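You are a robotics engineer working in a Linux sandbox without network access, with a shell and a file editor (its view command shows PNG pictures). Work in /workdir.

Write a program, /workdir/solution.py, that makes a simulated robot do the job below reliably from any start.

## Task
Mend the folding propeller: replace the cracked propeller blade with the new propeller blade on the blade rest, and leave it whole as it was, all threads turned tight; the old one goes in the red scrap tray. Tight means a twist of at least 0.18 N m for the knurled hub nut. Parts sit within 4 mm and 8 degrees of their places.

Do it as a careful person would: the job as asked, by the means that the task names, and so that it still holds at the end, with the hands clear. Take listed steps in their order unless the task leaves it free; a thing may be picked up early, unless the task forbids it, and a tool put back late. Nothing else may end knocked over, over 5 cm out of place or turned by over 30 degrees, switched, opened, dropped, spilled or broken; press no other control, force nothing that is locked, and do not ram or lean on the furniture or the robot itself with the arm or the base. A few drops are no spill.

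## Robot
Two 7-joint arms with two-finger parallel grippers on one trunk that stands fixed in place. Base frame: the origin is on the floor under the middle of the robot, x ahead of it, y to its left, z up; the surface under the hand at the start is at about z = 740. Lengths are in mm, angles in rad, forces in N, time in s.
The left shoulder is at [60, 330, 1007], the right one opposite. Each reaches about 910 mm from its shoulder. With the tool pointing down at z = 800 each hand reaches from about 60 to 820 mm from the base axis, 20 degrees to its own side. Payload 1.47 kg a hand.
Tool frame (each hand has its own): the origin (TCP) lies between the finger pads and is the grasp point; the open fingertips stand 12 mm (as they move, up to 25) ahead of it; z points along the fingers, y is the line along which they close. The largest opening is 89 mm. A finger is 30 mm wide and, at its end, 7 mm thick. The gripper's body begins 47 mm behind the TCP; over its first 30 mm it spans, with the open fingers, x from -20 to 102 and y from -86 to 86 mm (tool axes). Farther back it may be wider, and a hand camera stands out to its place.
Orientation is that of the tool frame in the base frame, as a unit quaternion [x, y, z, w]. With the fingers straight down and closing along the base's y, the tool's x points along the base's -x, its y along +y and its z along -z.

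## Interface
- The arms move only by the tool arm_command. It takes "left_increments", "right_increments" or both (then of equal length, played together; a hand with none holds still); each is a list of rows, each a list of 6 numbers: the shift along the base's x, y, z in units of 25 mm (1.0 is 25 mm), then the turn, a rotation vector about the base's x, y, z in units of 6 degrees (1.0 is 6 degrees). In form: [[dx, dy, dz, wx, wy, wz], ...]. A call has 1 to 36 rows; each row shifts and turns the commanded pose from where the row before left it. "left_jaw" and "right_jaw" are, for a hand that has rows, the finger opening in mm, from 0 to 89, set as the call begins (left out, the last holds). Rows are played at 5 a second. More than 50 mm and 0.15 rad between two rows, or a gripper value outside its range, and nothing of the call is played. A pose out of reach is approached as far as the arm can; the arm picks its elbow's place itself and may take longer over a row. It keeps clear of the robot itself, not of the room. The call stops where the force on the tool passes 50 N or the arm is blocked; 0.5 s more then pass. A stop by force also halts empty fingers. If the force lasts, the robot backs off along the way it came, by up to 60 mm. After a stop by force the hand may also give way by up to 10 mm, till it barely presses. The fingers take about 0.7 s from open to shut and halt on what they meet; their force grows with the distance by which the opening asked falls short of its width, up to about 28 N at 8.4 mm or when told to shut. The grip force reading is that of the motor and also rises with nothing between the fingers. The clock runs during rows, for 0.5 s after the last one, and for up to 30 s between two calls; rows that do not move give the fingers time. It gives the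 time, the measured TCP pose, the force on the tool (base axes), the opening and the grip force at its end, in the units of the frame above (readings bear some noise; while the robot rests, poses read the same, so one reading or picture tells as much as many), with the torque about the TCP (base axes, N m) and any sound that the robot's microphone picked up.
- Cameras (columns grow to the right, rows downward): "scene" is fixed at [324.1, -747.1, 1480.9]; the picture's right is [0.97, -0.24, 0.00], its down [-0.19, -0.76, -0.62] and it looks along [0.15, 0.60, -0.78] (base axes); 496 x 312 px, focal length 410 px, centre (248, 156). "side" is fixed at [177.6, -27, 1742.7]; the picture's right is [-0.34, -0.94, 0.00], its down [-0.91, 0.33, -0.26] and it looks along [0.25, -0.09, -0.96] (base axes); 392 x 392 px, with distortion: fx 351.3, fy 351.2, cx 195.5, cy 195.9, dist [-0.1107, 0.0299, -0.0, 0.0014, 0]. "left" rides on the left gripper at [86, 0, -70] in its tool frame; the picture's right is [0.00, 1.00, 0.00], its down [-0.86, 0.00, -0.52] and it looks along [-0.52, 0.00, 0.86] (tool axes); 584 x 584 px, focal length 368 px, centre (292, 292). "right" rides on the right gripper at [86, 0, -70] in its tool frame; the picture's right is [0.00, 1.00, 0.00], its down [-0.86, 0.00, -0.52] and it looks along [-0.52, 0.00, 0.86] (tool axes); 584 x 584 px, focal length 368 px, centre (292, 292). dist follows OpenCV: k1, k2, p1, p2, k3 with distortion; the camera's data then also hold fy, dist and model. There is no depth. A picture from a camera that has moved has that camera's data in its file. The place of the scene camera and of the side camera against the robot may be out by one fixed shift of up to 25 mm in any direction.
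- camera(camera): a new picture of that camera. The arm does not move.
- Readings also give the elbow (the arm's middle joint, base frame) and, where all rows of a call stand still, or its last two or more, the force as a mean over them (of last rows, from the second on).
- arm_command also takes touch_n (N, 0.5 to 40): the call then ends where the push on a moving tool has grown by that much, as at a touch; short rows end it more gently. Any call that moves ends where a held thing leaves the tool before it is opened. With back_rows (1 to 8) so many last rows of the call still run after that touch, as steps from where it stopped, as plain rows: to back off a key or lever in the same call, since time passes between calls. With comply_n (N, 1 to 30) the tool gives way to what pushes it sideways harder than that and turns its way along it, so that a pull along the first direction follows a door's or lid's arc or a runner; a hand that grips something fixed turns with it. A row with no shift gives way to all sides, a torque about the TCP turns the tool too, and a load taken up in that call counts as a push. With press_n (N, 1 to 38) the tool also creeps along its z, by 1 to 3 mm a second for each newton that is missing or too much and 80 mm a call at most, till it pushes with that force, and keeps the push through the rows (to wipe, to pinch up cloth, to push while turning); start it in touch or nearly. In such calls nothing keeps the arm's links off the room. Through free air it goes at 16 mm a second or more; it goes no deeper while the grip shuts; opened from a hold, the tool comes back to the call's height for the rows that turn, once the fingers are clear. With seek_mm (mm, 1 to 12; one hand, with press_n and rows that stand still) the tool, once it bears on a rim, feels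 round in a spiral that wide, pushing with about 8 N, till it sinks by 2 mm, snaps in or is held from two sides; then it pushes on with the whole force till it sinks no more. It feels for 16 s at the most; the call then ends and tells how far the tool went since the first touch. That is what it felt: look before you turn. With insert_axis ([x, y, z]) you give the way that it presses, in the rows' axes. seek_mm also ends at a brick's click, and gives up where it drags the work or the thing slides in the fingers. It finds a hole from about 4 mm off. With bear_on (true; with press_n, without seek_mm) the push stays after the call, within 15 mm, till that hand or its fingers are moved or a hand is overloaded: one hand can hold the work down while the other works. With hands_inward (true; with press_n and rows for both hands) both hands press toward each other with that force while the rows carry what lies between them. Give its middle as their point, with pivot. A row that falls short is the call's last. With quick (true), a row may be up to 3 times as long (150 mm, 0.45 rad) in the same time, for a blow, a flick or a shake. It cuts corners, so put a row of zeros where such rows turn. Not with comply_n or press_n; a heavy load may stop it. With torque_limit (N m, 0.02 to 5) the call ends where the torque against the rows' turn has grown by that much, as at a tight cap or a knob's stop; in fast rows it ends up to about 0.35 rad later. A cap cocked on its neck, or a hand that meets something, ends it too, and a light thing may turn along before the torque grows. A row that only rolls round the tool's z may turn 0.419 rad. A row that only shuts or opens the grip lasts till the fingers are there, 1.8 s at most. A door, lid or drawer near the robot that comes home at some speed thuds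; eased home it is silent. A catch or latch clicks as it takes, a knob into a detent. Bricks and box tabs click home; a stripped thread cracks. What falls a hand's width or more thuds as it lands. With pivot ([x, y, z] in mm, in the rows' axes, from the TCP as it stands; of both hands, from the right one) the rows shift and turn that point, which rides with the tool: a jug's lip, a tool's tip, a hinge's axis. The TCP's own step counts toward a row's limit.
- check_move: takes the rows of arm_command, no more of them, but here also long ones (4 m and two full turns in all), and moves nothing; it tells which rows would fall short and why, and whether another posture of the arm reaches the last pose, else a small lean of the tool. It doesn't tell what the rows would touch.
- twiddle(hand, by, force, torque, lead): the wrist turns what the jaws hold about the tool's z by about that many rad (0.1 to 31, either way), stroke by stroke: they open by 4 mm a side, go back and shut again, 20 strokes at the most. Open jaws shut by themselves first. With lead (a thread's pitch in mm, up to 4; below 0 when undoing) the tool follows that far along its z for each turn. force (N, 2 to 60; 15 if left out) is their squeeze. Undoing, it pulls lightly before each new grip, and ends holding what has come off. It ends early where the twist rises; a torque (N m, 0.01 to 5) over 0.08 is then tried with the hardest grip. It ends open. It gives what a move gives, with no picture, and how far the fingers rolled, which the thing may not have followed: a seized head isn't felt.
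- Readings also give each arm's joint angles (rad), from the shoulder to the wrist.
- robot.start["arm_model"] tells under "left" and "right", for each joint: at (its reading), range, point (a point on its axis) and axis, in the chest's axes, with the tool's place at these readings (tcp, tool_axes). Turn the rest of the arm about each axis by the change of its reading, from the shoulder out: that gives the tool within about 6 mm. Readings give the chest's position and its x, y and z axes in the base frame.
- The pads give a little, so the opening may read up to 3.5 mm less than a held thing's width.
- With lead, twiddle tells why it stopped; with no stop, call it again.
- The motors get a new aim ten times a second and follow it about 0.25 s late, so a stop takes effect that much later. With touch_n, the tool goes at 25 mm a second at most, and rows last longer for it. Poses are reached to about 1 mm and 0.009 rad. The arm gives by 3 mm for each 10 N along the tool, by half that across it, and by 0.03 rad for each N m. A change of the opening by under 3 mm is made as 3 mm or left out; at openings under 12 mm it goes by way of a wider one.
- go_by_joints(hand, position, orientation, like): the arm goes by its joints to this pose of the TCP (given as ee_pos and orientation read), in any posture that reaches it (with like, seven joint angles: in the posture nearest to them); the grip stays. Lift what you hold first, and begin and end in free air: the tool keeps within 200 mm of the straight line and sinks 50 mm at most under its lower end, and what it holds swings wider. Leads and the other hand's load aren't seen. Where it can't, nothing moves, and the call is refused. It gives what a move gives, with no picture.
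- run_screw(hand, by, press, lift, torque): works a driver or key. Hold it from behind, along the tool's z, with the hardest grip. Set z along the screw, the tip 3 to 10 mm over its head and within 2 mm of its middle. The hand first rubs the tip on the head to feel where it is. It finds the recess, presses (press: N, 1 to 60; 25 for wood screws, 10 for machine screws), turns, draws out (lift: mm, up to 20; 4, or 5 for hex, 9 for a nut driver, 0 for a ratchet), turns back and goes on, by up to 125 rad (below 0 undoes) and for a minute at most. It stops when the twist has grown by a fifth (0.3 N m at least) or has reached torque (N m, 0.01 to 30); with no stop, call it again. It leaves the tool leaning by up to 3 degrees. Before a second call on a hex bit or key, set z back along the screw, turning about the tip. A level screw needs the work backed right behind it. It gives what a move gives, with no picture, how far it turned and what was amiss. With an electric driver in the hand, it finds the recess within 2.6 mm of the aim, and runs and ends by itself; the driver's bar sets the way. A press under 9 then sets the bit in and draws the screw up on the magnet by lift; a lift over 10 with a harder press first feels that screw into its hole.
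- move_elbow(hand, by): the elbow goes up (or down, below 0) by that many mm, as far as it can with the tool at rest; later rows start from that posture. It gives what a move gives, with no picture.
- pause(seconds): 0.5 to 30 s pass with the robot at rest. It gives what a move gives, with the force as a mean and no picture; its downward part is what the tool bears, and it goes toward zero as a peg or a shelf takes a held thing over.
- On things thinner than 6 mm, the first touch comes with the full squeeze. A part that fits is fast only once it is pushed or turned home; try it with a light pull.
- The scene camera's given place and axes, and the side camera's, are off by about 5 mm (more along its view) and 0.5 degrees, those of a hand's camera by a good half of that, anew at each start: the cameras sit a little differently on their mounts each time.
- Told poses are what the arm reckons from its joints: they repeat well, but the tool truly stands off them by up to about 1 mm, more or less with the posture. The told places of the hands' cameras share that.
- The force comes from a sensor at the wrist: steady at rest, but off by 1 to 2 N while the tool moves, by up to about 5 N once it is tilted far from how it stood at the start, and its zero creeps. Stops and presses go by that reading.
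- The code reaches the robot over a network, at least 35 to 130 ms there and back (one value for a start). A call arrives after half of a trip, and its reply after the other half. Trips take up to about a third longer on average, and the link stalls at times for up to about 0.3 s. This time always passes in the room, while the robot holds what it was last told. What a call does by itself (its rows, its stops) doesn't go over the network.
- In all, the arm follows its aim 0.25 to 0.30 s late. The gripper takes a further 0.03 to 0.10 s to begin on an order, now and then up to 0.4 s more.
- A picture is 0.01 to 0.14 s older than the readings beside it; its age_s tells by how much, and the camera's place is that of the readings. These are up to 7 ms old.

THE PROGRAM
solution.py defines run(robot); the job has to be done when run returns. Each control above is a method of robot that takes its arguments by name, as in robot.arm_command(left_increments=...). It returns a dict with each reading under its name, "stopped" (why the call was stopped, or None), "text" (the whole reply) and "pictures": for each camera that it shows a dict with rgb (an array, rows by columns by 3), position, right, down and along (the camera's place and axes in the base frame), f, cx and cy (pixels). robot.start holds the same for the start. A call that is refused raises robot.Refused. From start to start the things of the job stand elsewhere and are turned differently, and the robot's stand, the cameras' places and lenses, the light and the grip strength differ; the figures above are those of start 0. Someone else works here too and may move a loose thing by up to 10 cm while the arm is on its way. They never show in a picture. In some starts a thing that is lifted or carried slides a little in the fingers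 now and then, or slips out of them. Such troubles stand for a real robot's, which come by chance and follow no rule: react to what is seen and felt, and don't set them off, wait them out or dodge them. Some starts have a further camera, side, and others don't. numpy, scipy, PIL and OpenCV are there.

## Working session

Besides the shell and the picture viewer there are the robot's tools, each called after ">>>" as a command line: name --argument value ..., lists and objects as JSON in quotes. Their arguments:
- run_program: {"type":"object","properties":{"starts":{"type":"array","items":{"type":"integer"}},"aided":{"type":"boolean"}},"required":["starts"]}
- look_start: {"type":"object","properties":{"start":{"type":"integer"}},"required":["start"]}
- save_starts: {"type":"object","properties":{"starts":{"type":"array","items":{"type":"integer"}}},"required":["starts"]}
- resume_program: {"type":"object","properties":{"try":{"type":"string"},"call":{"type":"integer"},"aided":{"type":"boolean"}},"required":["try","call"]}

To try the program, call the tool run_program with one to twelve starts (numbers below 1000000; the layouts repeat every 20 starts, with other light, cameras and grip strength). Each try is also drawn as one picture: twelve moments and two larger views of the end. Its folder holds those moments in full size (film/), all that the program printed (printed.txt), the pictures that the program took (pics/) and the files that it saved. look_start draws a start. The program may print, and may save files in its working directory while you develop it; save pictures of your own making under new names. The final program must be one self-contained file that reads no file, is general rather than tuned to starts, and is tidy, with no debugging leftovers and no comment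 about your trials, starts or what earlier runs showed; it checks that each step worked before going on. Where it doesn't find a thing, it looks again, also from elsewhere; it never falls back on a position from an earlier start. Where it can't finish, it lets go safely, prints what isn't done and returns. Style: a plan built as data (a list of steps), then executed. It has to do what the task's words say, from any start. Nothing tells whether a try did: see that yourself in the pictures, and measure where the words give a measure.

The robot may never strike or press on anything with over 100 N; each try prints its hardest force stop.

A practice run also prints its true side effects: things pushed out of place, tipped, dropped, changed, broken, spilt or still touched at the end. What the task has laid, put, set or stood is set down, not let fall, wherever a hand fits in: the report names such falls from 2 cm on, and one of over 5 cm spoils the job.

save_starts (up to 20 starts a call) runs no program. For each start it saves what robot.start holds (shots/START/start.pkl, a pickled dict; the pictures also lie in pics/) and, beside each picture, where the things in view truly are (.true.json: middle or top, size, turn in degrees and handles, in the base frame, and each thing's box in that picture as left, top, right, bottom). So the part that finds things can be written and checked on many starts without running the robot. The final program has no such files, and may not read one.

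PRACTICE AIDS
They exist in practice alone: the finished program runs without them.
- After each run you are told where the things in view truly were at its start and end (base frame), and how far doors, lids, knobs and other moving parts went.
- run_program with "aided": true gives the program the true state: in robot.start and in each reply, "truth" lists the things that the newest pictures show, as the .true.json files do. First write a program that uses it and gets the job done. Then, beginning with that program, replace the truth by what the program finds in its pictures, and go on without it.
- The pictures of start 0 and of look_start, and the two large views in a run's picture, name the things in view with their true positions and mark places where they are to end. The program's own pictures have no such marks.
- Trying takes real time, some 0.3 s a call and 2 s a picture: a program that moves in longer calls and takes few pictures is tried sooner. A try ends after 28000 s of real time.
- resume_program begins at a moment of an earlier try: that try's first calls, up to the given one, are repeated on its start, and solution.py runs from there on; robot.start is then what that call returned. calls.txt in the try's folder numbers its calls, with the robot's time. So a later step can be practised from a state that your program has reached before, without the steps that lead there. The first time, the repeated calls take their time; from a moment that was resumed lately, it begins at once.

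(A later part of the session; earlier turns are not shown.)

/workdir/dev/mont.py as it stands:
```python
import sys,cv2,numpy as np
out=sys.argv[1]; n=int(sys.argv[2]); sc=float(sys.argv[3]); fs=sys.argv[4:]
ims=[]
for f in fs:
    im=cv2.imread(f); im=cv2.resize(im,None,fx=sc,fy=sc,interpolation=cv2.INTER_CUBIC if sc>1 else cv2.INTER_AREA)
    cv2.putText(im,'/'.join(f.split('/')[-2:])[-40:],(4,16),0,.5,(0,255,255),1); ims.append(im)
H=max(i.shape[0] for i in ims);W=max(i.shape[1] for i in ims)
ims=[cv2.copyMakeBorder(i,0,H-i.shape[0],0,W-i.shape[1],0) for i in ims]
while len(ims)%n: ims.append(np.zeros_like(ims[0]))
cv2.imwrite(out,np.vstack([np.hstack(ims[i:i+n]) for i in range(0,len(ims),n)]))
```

```bash
cd /workdir/runs; grep -e CHG -e reach 012_start29/log.txt | cut -c1-130 | tail -n +9; tail -22 012_start29/log.txt | grep -v CHG | cut -c1-170 | tail -8; for s in 21 26; do echo == $s; grep -e CHG 012_start$s/log.txt | grep -e '_up' -e _carry -e _over -e _near -e _hi -e _lo -e _grip| grep -e new -e 2_ | cut -c1-130; done
```

```text
   CHG 12 cap_up: knurled hub nut [484.0, -221.0, 831.0] -91.0 0 inhand [ 0. -0. 84.]
   CHG 12 cap_up: spinner cap [484.0, -221.0, 911.0] -91.0 0 inhand [-0.  0.  4.]
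   CHG 13 cap_carry: spinner cap [610.0, -349.0, 911.0] -91.0 0 inhand [ 1. -0.  4.]
   CHG 14 cap_down: spinner cap [611.0, -350.0, 764.0] -91.0 0 inhand [0. 0. 4.]
   CHG 18 nut_up: knurled hub nut [483.0, -220.0, 896.0] -13.0 1 inhand [ 1.  0. 19.]
   CHG 19 nut_carry: knurled hub nut [580.0, -429.0, 896.0] -93.0 0 inhand [ 1.  0. 19.]
   CHG 20 nut_down: knurled hub nut [580.0, -431.0, 748.0] -93.0 1 inhand [ 0. -1. 19.]
   CHG 26 clamp_up: good [485.0, -114.0, 800.0] 89.0 3 inhand [107.  -1. 115.]
   CHG 26 clamp_up: blade clamp [484.0, -220.0, 896.0] -91.0 1 inhand [ 0.  0. 19.]
   CHG 26 clamp_up: cracked propeller blade [482.0, -327.0, 800.0] -91.0 3 inhand [-106.   -0.  115.]
   CHG 27 clamp_carry: blade clamp [390.0, 1.0, 896.0] -91.0 1 inhand [ 0.  0. 19.]
   CHG 28 clamp_down: blade clamp [391.0, -1.0, 747.0] -91.0 0 inhand [-1.  0. 19.]
   CHG 33 old_grip: cracked propeller blade [481.0, -327.0, 802.0] -91.0 2 inhand [-80.  -1.  22.]
   CHG 34 old_up: cracked propeller blade [482.0, -327.0, 892.0] -91.0 2 inhand [-80.   0.  22.]
   CHG 35 tray: cracked propeller blade [335.0, 177.0, 892.0] -79.0 2 inhand [-80.  -1.  23.]
       right hand out of reach, approached as far as the arm can: row 3 (row 3: the arm is stretched; short by 7.0 mm and 0.0 rad)
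   CHG 36 old_carry: cracked propeller blade [306.0, 258.0, 891.0] -79.0 2 inhand [-80.  -0.  24.]
   CHG 37 old_down: cracked propeller blade [303.0, 265.0, 750.0] -79.0 0 inhand [-80.  -0.  20.]
   CHG 38 old_left: cracked propeller blade [303.0, 264.0, 748.0] -79.0 6 inhand [-81.  -0.  77.]
       right hand out of reach, approached as far as the arm can: row 6 (row 6: the arm is stretched; short by 5.0 mm and 0.0 rad)
   CHG 42 new_grip: propeller blade [356.0, -140.0, 749.0] 109.0 21 inhand [-80.  -9.  24.]
   CHG 42 new_grip: blade rest [340.0, -267.0, 751.0] -94.0 0 inhand [27. 61. 22.]
   CHG 43 new_up: propeller blade [354.0, -141.0, 890.0] 109.0 21 inhand [-80.  -9.  25.]
   CHG 43 new_up: blade rest [337.0, -268.0, 751.0] -94.0 0 inhand [ 26.  62. 164.]
   CHG 44 new_over: propeller blade [472.0, -327.0, 890.0] -98.0 21 inhand [-80. -10.  25.]
   CHG 45 new_near: propeller blade [473.0, -328.0, 828.0] -98.0 21 inhand [-80.  -9.  25.]
   CHG 46 lost: propeller blade [471.0, -325.0, 797.0] -99.0 15 inhand [-77. -12. 163.]
poke           t=396.0 p=[483.0, -249.5, 844.1] ypr=[-91.1   0.1  -0.1] F=[0.8, 1.2, 0.2] T=[-0.21, 0.05, 0.01] w=24.5 g=28.3 stop=stopped in row 10 (right hand): the for
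mv             t=397.4 p=[482.6, -250.6, 853.4] ypr=[-91.1  -0.2   0.2] F=[0.4, 1.1, -0.8] T=[-0.16, 0.07, 0.01] w=24.5 g=28.3 stop=
poke           t=399.9 p=[484.1, -250.2, 843.5] ypr=[-91.1  -0.3   0.2] F=[0.8, 1.1, 0.7] T=[-0.19, 0.1, 0.0] w=24.5 g=27.7 stop=stopped in row 10 (right hand): the force
mv             t=401.4 p=[483.8, -248.7, 853.7] ypr=[-90.6   0.2  -0. ] F=[0.5, 1.2, -0.5] T=[-0.17, 0.08, 0.0] w=24.5 g=27.9 stop=
poke           t=404.6 p=[484.7, -247.4, 839.1] ypr=[-90.6   0.2   0.1] F=[3.0, 2.6, -0.4] T=[-0.1, 0.01, 0.0] w=24.5 g=28.1 stop=stopped in row 13 (right hand): the forc
LOST
jaw            t=406.6 p=[484.0, -248.0, 838.7] ypr=[-90.6  -0.   -0.2] F=[0.5, 1.1, -0.1] T=[-0.18, 0.08, 0.0] w=88.7 g=0.0 stop=
up             t=409.0 p=[484.4, -248.3, 960.0] ypr=[-90.6   0.1  -0.1] F=[0.3, 1.2, -0.3] T=[-0.18, 0.06, 0.0] w=88.7 g=0.1 stop=
== 21
   CHG 42 new_grip: propeller blade [330.0, -399.0, 751.0] -94.0 3 inhand [-79.  -8.  22.]
   CHG 42 new_grip: blade rest [371.0, -363.0, 751.0] -103.0 0 inhand [-44.  34.  22.]
   CHG 43 new_up: propeller blade [326.0, -400.0, 893.0] -94.0 4 inhand [-80.  -8.  22.]
   CHG 43 new_up: blade rest [368.0, -363.0, 751.0] -103.0 0 inhand [-43.  35. 164.]
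   CHG 44 new_over: propeller blade [569.0, -277.0, 893.0] -76.0 4 inhand [-80.  -8.  22.]
   CHG 45 new_near: propeller blade [569.0, -278.0, 831.0] -75.0 4 inhand [-80.  -8.  22.]
   CHG 52 clamp2_up: blade clamp [388.0, -70.0, 896.0] -70.0 0 inhand [ 0. -0. 20.]
   CHG 53 clamp2_over: blade clamp [541.0, -174.0, 889.0] -70.0 3 inhand [ 1.  1. 25.]
   CHG 54 clamp2_near: blade clamp [540.0, -174.0, 860.0] -70.0 3 inhand [ 1.  1. 24.]
   CHG 61 nut2_up: knurled hub nut [490.0, -350.0, 895.0] -72.0 0 inhand [ 0. -1. 19.]
   CHG 62 nut2_over: knurled hub nut [540.0, -175.0, 896.0] -72.0 0 inhand [ 0.  0. 19.]
   CHG 63 nut2_near: knurled hub nut [540.0, -175.0, 865.0] -72.0 0 inhand [ 0.  0. 19.]
   CHG 70 cap2_up: spinner cap [380.0, -159.0, 911.0] -70.0 0 inhand [0. 0. 5.]
   CHG 71 cap2_over: spinner cap [540.0, -175.0, 908.0] -70.0 0 inhand [ 1. -0.  5.]
   CHG 72 cap2_near: spinner cap [539.0, -174.0, 855.0] -70.0 0 inhand [ 1. -0.  5.]
== 26
   CHG 42 new_grip: propeller blade [348.0, -337.0, 746.0] -119.0 1 inhand [-80.   1.  23.]
   CHG 43 new_up: propeller blade [348.0, -337.0, 892.0] -119.0 1 inhand [-80.   1.  23.]
   CHG 44 new_over: propeller blade [578.0, -278.0, 887.0] -100.0 3 inhand [-79.   4.  27.]
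   CHG 45 new_near: propeller blade [578.0, -279.0, 826.0] -100.0 3 inhand [-80.   4.  27.]
   CHG 52 clamp2_up: blade clamp [370.0, -159.0, 897.0] -103.0 0 inhand [-0.  0. 18.]
   CHG 53 clamp2_over: blade clamp [598.0, -175.0, 896.0] -103.0 0 inhand [-0. -0. 18.]
   CHG 54 clamp2_near: blade clamp [598.0, -174.0, 866.0] -103.0 0 inhand [-0.  0. 18.]
   CHG 61 nut2_up: knurled hub nut [530.0, -1.0, 896.0] -107.0 0 inhand [ 0. -0. 20.]
   CHG 62 nut2_over: knurled hub nut [598.0, -174.0, 895.0] -107.0 0 inhand [ 1. -0. 19.]
   CHG 63 nut2_near: knurled hub nut [598.0, -173.0, 865.0] -107.0 0 inhand [ 1. -0. 19.]
   CHG 70 cap2_up: spinner cap [461.0, -150.0, 910.0] -103.0 1 inhand [1. 0. 5.]
   CHG 71 cap2_over: spinner cap [598.0, -174.0, 910.0] -103.0 1 inhand [1. 0. 5.]
   CHG 72 cap2_near: spinner cap [598.0, -173.0, 856.0] -103.0 0 inhand [0. 0. 4.]
```

```bash
cd /workdir/runs; python3 ../dev/mont.py /tmp/a.png 4 0.8 012_start29/v_00[123]_*.png 012_start29/v_004*.png 012_start29/v_04[0235]_*.png 012_start21/v_04[03]_*.png 012_start21/v_054*.png 012_start26/v_045*.png
```

```text
(no output)
```

View /tmp/a.png

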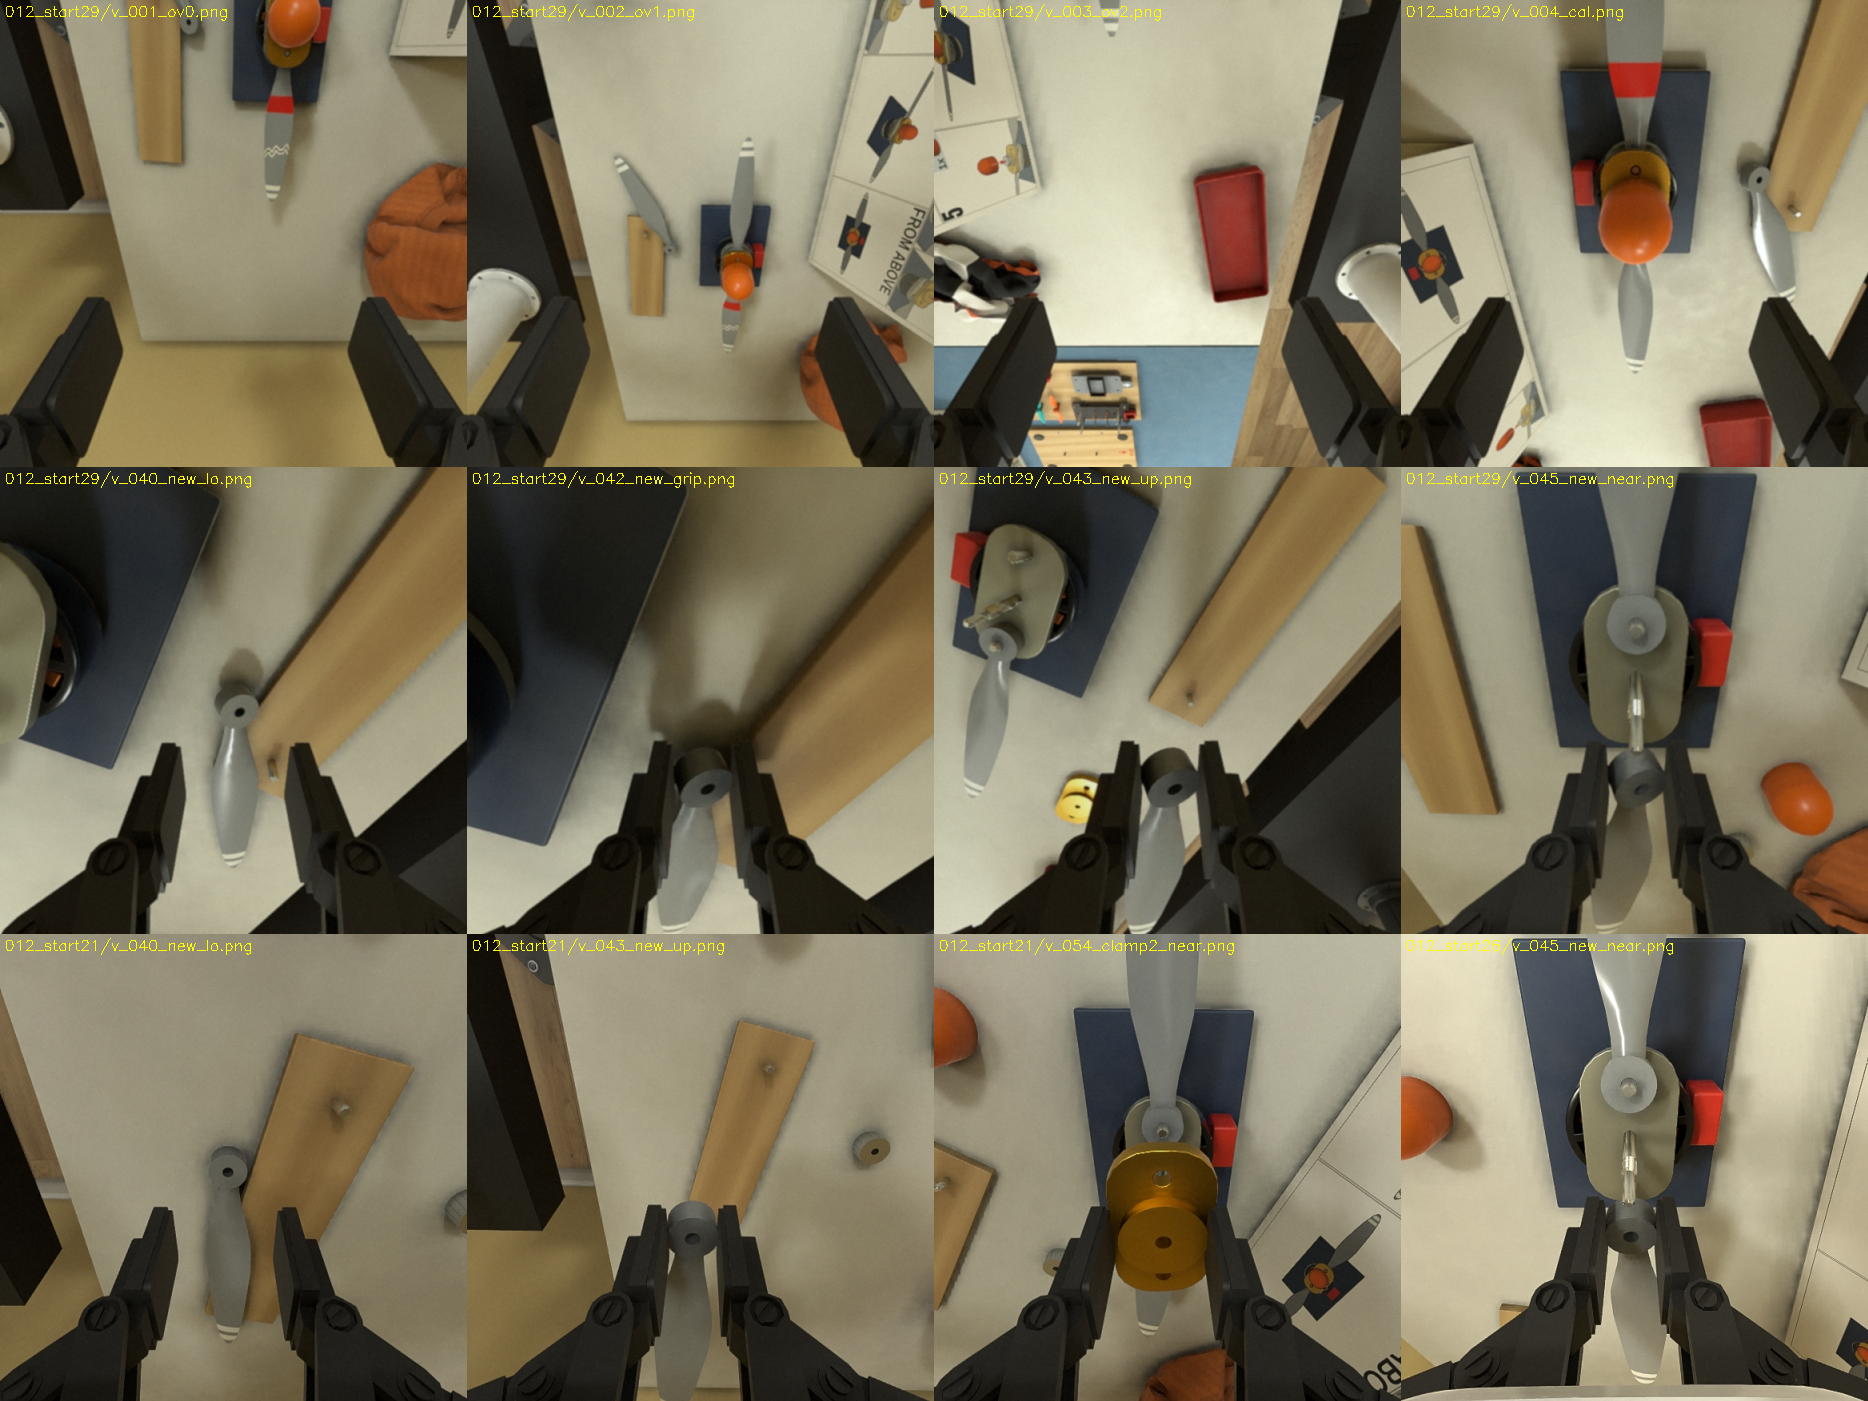

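>>> run_program --starts '[23,24,25,27,28,30,31,32,33,34,36,38]' --aided true

```text
start 23: the program ran to its end; ended at 572 s after 187 calls; force stops 0; side effects: none; picture: runs/013_start23/film.png
truly, at the start (base frame, mm): motor stand middle [414.0, -231.0, 795.0], turned -87.0 degrees; propeller blade middle [406.0, -477.0, 753.0], turned -116.0 degrees; propeller blade middle [409.0, -124.0, 804.0], turned 93.0 degrees; blade clamp middle [414.0, -231.0, 817.0], turned -87.0 degrees; spinner cap middle [414.0, -231.0, 842.0], turned -87.0 degrees; cracked propeller blade middle [419.0, -337.0, 804.0], turned -87.0 degrees; red scrap tray top [362.0, 43.0, 744.0], turned -87.0 degrees; red scrap tray middle [362.0, 43.0, 755.0], turned -87.0 degrees; blade rest middle [403.0, -482.0, 751.0], turned -116.0 degrees; chequered cloth middle [838.0, 119.0, 768.0], its own corners [[725.0, 177.0, 747.0], [740.0, 99.0, 743.0], [901.0, -5.0, 749.0], [991.0, 113.0, 756.0]], 20% lying open; leaflet middle [787.0, -345.0, 873.0], turned -96.0 degrees
truly, at the end (base frame, mm): motor stand middle [414.0, -231.0, 795.0], turned -87.0 degrees; propeller blade middle [419.0, -337.0, 804.0], turned -87.0 degrees; propeller blade middle [411.0, -124.0, 804.0], turned 92.0 degrees; blade clamp middle [414.0, -231.0, 817.0], turned -87.0 degrees; spinner cap middle [414.0, -231.0, 842.0], turned -87.0 degrees; cracked propeller blade middle [347.0, 54.0, 748.0], turned -87.0 degrees; red scrap tray top [362.0, 43.0, 744.0], turned -87.0 degrees; blade rest middle [403.0, -482.0, 751.0], turned -116.0 degrees; red scrap tray middle [362.0, 43.0, 755.0], turned -87.0 degrees; leaflet middle [787.0, -345.0, 873.0], turned -96.0 degrees

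start 24: the program ran to its end; ended at 596 s after 201 calls; force stops 0; side effects: none; picture: runs/013_start24/film.png
truly, at the start (base frame, mm): motor stand middle [334.0, -205.0, 795.0], turned -100.0 degrees; propeller blade middle [291.0, -423.0, 753.0], turned -61.0 degrees; propeller blade middle [353.0, -100.0, 804.0], turned 80.0 degrees; blade clamp middle [334.0, -205.0, 817.0], turned -100.0 degrees; spinner cap middle [334.0, -205.0, 842.0], turned -100.0 degrees; cracked propeller blade middle [315.0, -310.0, 804.0], turned -100.0 degrees; red scrap tray top [286.0, 44.0, 744.0], turned -97.0 degrees; blade rest middle [293.0, -428.0, 751.0], turned -61.0 degrees; leaflet middle [700.0, -228.0, 873.0], turned -110.0 degrees; chequered cloth middle [738.0, 169.0, 768.0], its own corners [[625.0, 227.0, 747.0], [640.0, 149.0, 743.0], [801.0, 46.0, 749.0], [891.0, 163.0, 756.0]], 20% lying open; red scrap tray middle [286.0, 44.0, 755.0], turned -97.0 degrees; orange t-shirt middle [704.0, -658.0, 786.0], its own corners (two of the hem, then the upper outer ends) [[803.0, -701.0, 742.0], [771.0, -683.0, 741.0], [801.0, -619.0, 770.0], [800.0, -633.0, 744.0]], the middle of its top edge [645.0, -637.0, 819.0], 12% lying open
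truly, at the end (base frame, mm): motor stand middle [334.0, -206.0, 795.0], turned -100.0 degrees; propeller blade middle [315.0, -310.0, 804.0], turned -100.0 degrees; propeller blade middle [353.0, -101.0, 804.0], turned 80.0 degrees; blade clamp middle [334.0, -206.0, 817.0], turned -100.0 degrees; spinner cap middle [334.0, -206.0, 842.0], turned -100.0 degrees; cracked propeller blade middle [274.0, 57.0, 748.0], turned -97.0 degrees; red scrap tray top [286.0, 44.0, 744.0], turned -97.0 degrees; blade rest middle [293.0, -428.0, 751.0], turned -61.0 degrees; red scrap tray middle [286.0, 44.0, 755.0], turned -97.0 degrees; leaflet middle [700.0, -228.0, 873.0], turned -110.0 degrees

start 25: the program ran to its end; ended at 609 s after 199 calls; force stops 0; side effects: none; picture: runs/013_start25/film.png
truly, at the start (base frame, mm): motor stand middle [506.0, -180.0, 795.0], turned -89.0 degrees; propeller blade middle [276.0, -357.0, 753.0], turned -106.0 degrees; propeller blade middle [504.0, -74.0, 804.0], turned 91.0 degrees; blade clamp middle [506.0, -180.0, 817.0], turned -89.0 degrees; spinner cap middle [506.0, -180.0, 842.0], turned -89.0 degrees; cracked propeller blade middle [507.0, -287.0, 804.0], turned -89.0 degrees; red scrap tray top [273.0, 174.0, 744.0], turned -97.0 degrees; red scrap tray middle [273.0, 174.0, 755.0], turned -97.0 degrees; blade rest middle [274.0, -362.0, 751.0], turned -106.0 degrees
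truly, at the end (base frame, mm): motor stand middle [506.0, -180.0, 795.0], turned -89.0 degrees; propeller blade middle [507.0, -287.0, 804.0], turned -89.0 degrees; propeller blade middle [505.0, -74.0, 804.0], turned 90.0 degrees; blade clamp middle [506.0, -180.0, 817.0], turned -89.0 degrees; spinner cap middle [506.0, -180.0, 842.0], turned -90.0 degrees; cracked propeller blade middle [262.0, 188.0, 748.0], turned -96.0 degrees; red scrap tray top [273.0, 174.0, 744.0], turned -97.0 degrees; leaflet middle [739.0, -90.0, 873.0], turned -88.0 degrees; blade rest middle [275.0, -362.0, 751.0], turned -107.0 degrees

start 27: the program ran to its end; ended at 577 s after 187 calls; force stops 0; side effects: none; picture: runs/013_start27/film.png
truly, at the start (base frame, mm): motor stand middle [384.0, -132.0, 795.0], turned -103.0 degrees; propeller blade middle [407.0, -381.0, 753.0], turned -92.0 degrees; propeller blade middle [408.0, -29.0, 804.0], turned 77.0 degrees; blade clamp middle [384.0, -132.0, 817.0], turned -103.0 degrees; spinner cap middle [384.0, -132.0, 842.0], turned -103.0 degrees; cracked propeller blade middle [359.0, -236.0, 804.0], turned -103.0 degrees; red scrap tray top [392.0, 135.0, 744.0], turned -70.0 degrees; blade rest middle [406.0, -387.0, 751.0], turned -92.0 degrees; red scrap tray middle [392.0, 135.0, 755.0], turned -70.0 degrees
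truly, at the end (base frame, mm): motor stand middle [384.0, -133.0, 795.0], turned -103.0 degrees; propeller blade middle [360.0, -236.0, 804.0], turned -102.0 degrees; propeller blade middle [410.0, -30.0, 804.0], turned 76.0 degrees; blade clamp middle [384.0, -133.0, 817.0], turned -103.0 degrees; spinner cap middle [384.0, -133.0, 842.0], turned -103.0 degrees; cracked propeller blade middle [403.0, 151.0, 748.0], turned -70.0 degrees; red scrap tray top [392.0, 135.0, 744.0], turned -70.0 degrees; blade rest middle [406.0, -387.0, 751.0], turned -92.0 degrees; red scrap tray middle [392.0, 135.0, 755.0], turned -70.0 degrees

start 28: the program ran to its end; ended at 587 s after 187 calls; force stops 0; side effects: none; picture: runs/013_start28/film.png
truly, at the start (base frame, mm): motor stand middle [432.0, -351.0, 795.0], turned -44.0 degrees; propeller blade middle [288.0, -494.0, 753.0], turned -90.0 degrees; propeller blade middle [355.0, -277.0, 804.0], turned 136.0 degrees; blade clamp middle [432.0, -351.0, 817.0], turned -44.0 degrees; spinner cap middle [432.0, -351.0, 842.0], turned -44.0 degrees; cracked propeller blade middle [509.0, -424.0, 804.0], turned -44.0 degrees; red scrap tray top [297.0, 36.0, 744.0], turned -84.0 degrees; blade rest middle [288.0, -500.0, 751.0], turned -90.0 degrees; red scrap tray middle [297.0, 36.0, 755.0], turned -84.0 degrees; chequered cloth middle [738.0, 119.0, 768.0], its own corners [[625.0, 177.0, 747.0], [640.0, 99.0, 743.0], [801.0, -4.0, 749.0], [891.0, 113.0, 756.0]], 20% lying open
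truly, at the end (base frame, mm): motor stand middle [431.0, -351.0, 795.0], turned -44.0 degrees; propeller blade middle [508.0, -424.0, 804.0], turned -44.0 degrees; propeller blade middle [354.0, -278.0, 804.0], turned 137.0 degrees; blade clamp middle [432.0, -351.0, 817.0], turned -44.0 degrees; spinner cap middle [431.0, -351.0, 842.0], turned -44.0 degrees; cracked propeller blade middle [283.0, 47.0, 748.0], turned -83.0 degrees; red scrap tray top [297.0, 36.0, 744.0], turned -84.0 degrees; blade rest middle [288.0, -500.0, 751.0], turned -90.0 degrees; leaflet middle [746.0, -313.0, 873.0], turned -96.0 degrees

start 30: the program ran to its end; ended at 576 s after 195 calls; force stops 0; side effects: none; picture: runs/013_start30/film.png
truly, at the start (base frame, mm): motor stand middle [463.0, -144.0, 795.0], turned -105.0 degrees; propeller blade middle [286.0, -312.0, 753.0], turned -118.0 degrees; propeller blade middle [490.0, -41.0, 804.0], turned 75.0 degrees; blade clamp middle [463.0, -144.0, 817.0], turned -105.0 degrees; spinner cap middle [463.0, -144.0, 842.0], turned -105.0 degrees; cracked propeller blade middle [436.0, -247.0, 804.0], turned -105.0 degrees; red scrap tray top [289.0, 285.0, 744.0], turned -99.0 degrees; blade rest middle [283.0, -316.0, 751.0], turned -119.0 degrees; leaflet middle [739.0, -127.0, 873.0], turned -105.0 degrees; red scrap tray middle [289.0, 285.0, 755.0], turned -99.0 degrees; orange t-shirt middle [704.0, -508.0, 786.0], its own corners (two of the hem, then the upper outer ends) [[802.0, -551.0, 742.0], [770.0, -533.0, 741.0], [800.0, -469.0, 770.0], [800.0, -483.0, 744.0]], the middle of its top edge [645.0, -487.0, 819.0], 12% lying open
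truly, at the end (base frame, mm): motor stand middle [463.0, -144.0, 795.0], turned -105.0 degrees; propeller blade middle [436.0, -247.0, 804.0], turned -105.0 degrees; propeller blade middle [490.0, -41.0, 804.0], turned 76.0 degrees; blade clamp middle [463.0, -145.0, 817.0], turned -105.0 degrees; spinner cap middle [463.0, -144.0, 842.0], turned -89.0 degrees; cracked propeller blade middle [286.0, 269.0, 748.0], turned -78.0 degrees; red scrap tray top [289.0, 285.0, 744.0], turned -99.0 degrees; leaflet middle [739.0, -127.0, 873.0], turned -105.0 degrees; blade rest middle [283.0, -316.0, 751.0], turned -118.0 degrees

start 31: the program ran to its end; ended at 579 s after 192 calls; force stops 0; side effects: none; picture: runs/013_start31/film.png
truly, at the start (base frame, mm): motor stand middle [450.0, -56.0, 795.0], turned -38.0 degrees; propeller blade middle [311.0, -319.0, 753.0], turned -94.0 degrees; propeller blade middle [366.0, 9.0, 804.0], turned 142.0 degrees; blade clamp middle [450.0, -56.0, 817.0], turned -38.0 degrees; spinner cap middle [450.0, -56.0, 842.0], turned -38.0 degrees; cracked propeller blade middle [534.0, -121.0, 804.0], turned -38.0 degrees; red scrap tray top [338.0, 233.0, 744.0], turned -101.0 degrees; blade rest middle [311.0, -324.0, 751.0], turned -95.0 degrees; red scrap tray middle [338.0, 233.0, 755.0], turned -101.0 degrees
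truly, at the end (base frame, mm): motor stand middle [450.0, -56.0, 795.0], turned -38.0 degrees; propeller blade middle [533.0, -122.0, 804.0], turned -38.0 degrees; propeller blade middle [366.0, 9.0, 804.0], turned 142.0 degrees; blade clamp middle [450.0, -56.0, 817.0], turned -38.0 degrees; spinner cap middle [450.0, -56.0, 842.0], turned -37.0 degrees; cracked propeller blade middle [324.0, 247.0, 748.0], turned -101.0 degrees; red scrap tray top [338.0, 233.0, 744.0], turned -101.0 degrees; leaflet middle [808.0, -79.0, 873.0], turned -93.0 degrees; blade rest middle [310.0, -325.0, 751.0], turned -94.0 degrees; red scrap tray middle [338.0, 233.0, 755.0], turned -101.0 degrees

start 32: the program ran to its end; ended at 572 s after 187 calls; force stops 0; side effects: none; picture: runs/013_start32/film.png
truly, at the start (base frame, mm): motor stand middle [509.0, -262.0, 795.0], turned -81.0 degrees; propeller blade middle [371.0, -368.0, 753.0], turned -97.0 degrees; propeller blade middle [494.0, -157.0, 804.0], turned 98.0 degrees; blade clamp middle [509.0, -262.0, 817.0], turned -81.0 degrees; spinner cap middle [509.0, -262.0, 842.0], turned -81.0 degrees; cracked propeller blade middle [525.0, -367.0, 804.0], turned -81.0 degrees; red scrap tray top [332.0, 150.0, 744.0], turned -101.0 degrees; blade rest middle [370.0, -374.0, 751.0], turned -98.0 degrees; red scrap tray middle [332.0, 150.0, 755.0], turned -101.0 degrees; leaflet middle [752.0, -235.0, 873.0], turned -90.0 degrees; chequered cloth middle [788.0, 219.0, 768.0], its own corners [[675.0, 277.0, 747.0], [690.0, 199.0, 743.0], [851.0, 95.0, 749.0], [941.0, 213.0, 756.0]], 20% lying open
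truly, at the end (base frame, mm): motor stand middle [509.0, -262.0, 795.0], turned -81.0 degrees; propeller blade middle [526.0, -367.0, 804.0], turned -81.0 degrees; propeller blade middle [493.0, -157.0, 804.0], turned 99.0 degrees; blade clamp middle [509.0, -263.0, 817.0], turned -81.0 degrees; spinner cap middle [509.0, -262.0, 842.0], turned -81.0 degrees; cracked propeller blade middle [318.0, 165.0, 748.0], turned -102.0 degrees; red scrap tray top [332.0, 150.0, 744.0], turned -101.0 degrees; leaflet middle [752.0, -235.0, 873.0], turned -90.0 degrees; blade rest middle [369.0, -374.0, 751.0], turned -97.0 degrees

start 33: the program ran to its end; ended at 400 s after 152 calls; force stops 0; side effects: none; picture: runs/013_start33/film.png
truly, at the start (base frame, mm): motor stand middle [425.0, -21.0, 795.0], turned -92.0 degrees; propeller blade middle [245.0, -334.0, 750.0], turned -121.0 degrees; propeller blade middle [428.0, 86.0, 804.0], turned 88.0 degrees; blade clamp middle [425.0, -21.0, 817.0], turned -92.0 degrees; spinner cap middle [425.0, -21.0, 842.0], turned -92.0 degrees; cracked propeller blade middle [422.0, -127.0, 804.0], turned -92.0 degrees; red scrap tray top [284.0, 134.0, 744.0], turned -87.0 degrees; leaflet middle [739.0, -193.0, 873.0], turned -85.0 degrees; red scrap tray middle [284.0, 134.0, 755.0], turned -87.0 degrees; blade rest middle [268.0, -425.0, 751.0], turned -95.0 degrees
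truly, at the end (base frame, mm): motor stand middle [425.0, -21.0, 795.0], turned -92.0 degrees; propeller blade middle [458.0, -128.0, 753.0], turned -109.0 degrees; propeller blade middle [430.0, 86.0, 800.0], turned 87.0 degrees; blade clamp middle [549.0, -150.0, 747.0], turned -92.0 degrees; knurled hub nut middle [291.0, -70.0, 747.0], turned -94.0 degrees; spinner cap middle [570.0, 80.0, 763.0], turned -92.0 degrees; cracked propeller blade middle [269.0, 144.0, 748.0], turned -87.0 degrees; red scrap tray top [284.0, 134.0, 744.0], turned -87.0 degrees; red scrap tray middle [284.0, 134.0, 755.0], turned -87.0 degrees; leaflet middle [739.0, -193.0, 873.0], turned -85.0 degrees; chequered cloth middle [738.0, 169.0, 768.0], its own corners [[625.0, 227.0, 747.0], [640.0, 149.0, 743.0], [801.0, 46.0, 749.0], [891.0, 163.0, 756.0]], 20% lying open

start 34: the program ran to its end; ended at 340 s after 130 calls; force stops 0; side effects: fp clamp on the floor; fp cracked was dropped, not set down; picture: runs/013_start34/film.png
truly, at the start (base frame, mm): motor stand middle [464.0, -1.0, 795.0], turned -72.0 degrees; propeller blade middle [455.0, -322.0, 753.0], turned -70.0 degrees; propeller blade middle [431.0, 100.0, 804.0], turned 108.0 degrees; blade clamp middle [464.0, -1.0, 817.0], turned -72.0 degrees; spinner cap middle [464.0, -1.0, 842.0], turned -72.0 degrees; cracked propeller blade middle [498.0, -102.0, 804.0], turned -72.0 degrees; red scrap tray top [440.0, 228.0, 744.0], turned -90.0 degrees; red scrap tray middle [440.0, 228.0, 755.0], turned -90.0 degrees; blade rest middle [456.0, -327.0, 751.0], turned -70.0 degrees
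truly, at the end (base frame, mm): motor stand middle [464.0, -1.0, 795.0], turned -72.0 degrees; propeller blade middle [496.0, -102.0, 800.0], turned -73.0 degrees; propeller blade middle [431.0, 100.0, 800.0], turned 109.0 degrees; blade clamp middle [297.0, 30.0, 7.0], turned -79.0 degrees; knurled hub nut middle [331.0, -50.0, 747.0], turned -72.0 degrees; spinner cap middle [601.0, 40.0, 763.0], turned -72.0 degrees; cracked propeller blade middle [457.0, 192.0, 761.0], turned -71.0 degrees; red scrap tray top [440.0, 228.0, 744.0], turned -90.0 degrees; red scrap tray middle [440.0, 228.0, 755.0], turned -90.0 degrees; blade rest middle [456.0, -327.0, 751.0], turned -70.0 degrees

start 36: the program ran to its end; ended at 588 s after 199 calls; force stops 0; side effects: none; picture: runs/013_start36/film.png
truly, at the start (base frame, mm): motor stand middle [301.0, -32.0, 795.0], turned -86.0 degrees; propeller blade middle [306.0, -333.0, 753.0], turned -55.0 degrees; propeller blade middle [293.0, 74.0, 804.0], turned 94.0 degrees; blade clamp middle [301.0, -32.0, 817.0], turned -86.0 degrees; spinner cap middle [301.0, -32.0, 842.0], turned -86.0 degrees; cracked propeller blade middle [309.0, -138.0, 804.0], turned -86.0 degrees; red scrap tray top [272.0, 200.0, 744.0], turned -87.0 degrees; red scrap tray middle [272.0, 200.0, 755.0], turned -87.0 degrees; chequered cloth middle [738.0, 269.0, 768.0], its own corners [[625.0, 327.0, 747.0], [640.0, 249.0, 743.0], [801.0, 146.0, 749.0], [891.0, 263.0, 756.0]], 20% lying open; leaflet middle [691.0, -152.0, 873.0], turned -95.0 degrees; blade rest middle [308.0, -338.0, 751.0], turned -56.0 degrees
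truly, at the end (base frame, mm): motor stand middle [301.0, -32.0, 795.0], turned -86.0 degrees; propeller blade middle [309.0, -138.0, 804.0], turned -86.0 degrees; propeller blade middle [293.0, 74.0, 804.0], turned 94.0 degrees; blade clamp middle [301.0, -32.0, 817.0], turned -86.0 degrees; spinner cap middle [301.0, -32.0, 842.0], turned -86.0 degrees; cracked propeller blade middle [259.0, 211.0, 748.0], turned -86.0 degrees; red scrap tray top [272.0, 200.0, 744.0], turned -87.0 degrees; red scrap tray middle [272.0, 200.0, 755.0], turned -87.0 degrees; blade rest middle [308.0, -338.0, 751.0], turned -56.0 degrees; leaflet middle [691.0, -152.0, 873.0], turned -95.0 degrees

start 38: the program ran to its end; ended at 575 s after 187 calls; force stops 0; side effects: none; picture: runs/013_start38/film.png
truly, at the start (base frame, mm): motor stand middle [440.0, -259.0, 795.0], turned -127.0 degrees; propeller blade middle [260.0, -317.0, 753.0], turned -96.0 degrees; propeller blade middle [504.0, -174.0, 804.0], turned 53.0 degrees; blade clamp middle [440.0, -259.0, 817.0], turned -127.0 degrees; spinner cap middle [440.0, -259.0, 842.0], turned -127.0 degrees; cracked propeller blade middle [375.0, -344.0, 804.0], turned -127.0 degrees; red scrap tray top [284.0, 216.0, 744.0], turned -96.0 degrees; leaflet middle [724.0, -108.0, 873.0], turned -93.0 degrees; blade rest middle [259.0, -323.0, 751.0], turned -96.0 degrees; orange t-shirt middle [704.0, -558.0, 786.0], its own corners (two of the hem, then the upper outer ends) [[802.0, -601.0, 742.0], [770.0, -583.0, 741.0], [801.0, -519.0, 770.0], [800.0, -533.0, 744.0]], the middle of its top edge [645.0, -537.0, 819.0], 12% lying open; red scrap tray middle [284.0, 216.0, 755.0], turned -96.0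 degrees
truly, at the end (base frame, mm): motor stand middle [439.0, -259.0, 795.0], turned -127.0 degrees; propeller blade middle [374.0, -344.0, 804.0], turned -128.0 degrees; propeller blade middle [503.0, -174.0, 804.0], turned 53.0 degrees; blade clamp middle [439.0, -259.0, 817.0], turned -127.0 degrees; spinner cap middle [439.0, -259.0, 842.0], turned -127.0 degrees; cracked propeller blade middle [272.0, 229.0, 748.0], turned -94.0 degrees; red scrap tray top [284.0, 216.0, 744.0], turned -96.0 degrees; blade rest middle [259.0, -322.0, 751.0], turned -96.0 degrees; leaflet middle [724.0, -108.0, 873.0], turned -93.0 degrees
```

```bash
cd /workdir/runs; for d in 013*; do echo == $d $(grep -e '^IN' $d/log.txt | cut -d' ' -f2,3 | tr '\n' ';'); grep -e LOST -e 'heard: [^ps]' -e reach -e 'left the' -e leaves $d/log.txt | cut -c1-200; done
```

```text
== 013_start23 new 0;clamp2 0;nut2 0;cap2 0;
== 013_start24 new 0;clamp2 0;nut2 0;cap2 7;
== 013_start25 new 1;clamp2 5;nut2 0;cap2 0;
== 013_start27 new 0;clamp2 0;nut2 0;cap2 0;
== 013_start28 new 0;clamp2 0;nut2 0;cap2 0;
== 013_start30 new 0;clamp2 0;nut2 0;cap2 4;
       right hand out of reach, approached as far as the arm can: row 2 (row 2: the arm is stretched; short by 9.0 mm and 0.0 rad)
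       right hand out of reach, approached as far as the arm can: row 2 (row 2: the arm is stretched; short by 10.0 mm and 0.0 rad)
       heard: thud
       right hand out of reach, approached as far as the arm can: row 3 (row 3: the arm is stretched; short by 8.0 mm and 0.0 rad)
== 013_start31 new 0;clamp2 0;nut2 0;cap2 0;
       right hand out of reach, approached as far as the arm can: row 3 (row 3: the arm is stretched; short by 10.0 mm and 0.0 rad)
       right hand out of reach, approached as far as the arm can: row 5 (row 5: the arm is stretched; short by 15.0 mm and 0.0 rad)
== 013_start32 new 0;clamp2 0;nut2 0;cap2 0;
== 013_start33
LOST
== 013_start34 new 0;
       heard: thud, thud
       right hand out of reach, approached as far as the arm can: row 2 (row 2: the arm is stretched; short by 29.0 mm and 0.0 rad)
       right hand out of reach, approached as far as the arm can: row 2 (row 2: the arm is stretched; short by 17.0 mm and 0.0 rad)
       heard: thud
       right hand out of reach, approached as far as the arm can: row 3 (row 3: the arm is stretched; short by 12.0 mm and 0.0 rad)
LOST
== 013_start36 new 0;clamp2 0;nut2 0;cap2 6;
== 013_start38 new 0;clamp2 0;nut2 0;cap2 0;
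```

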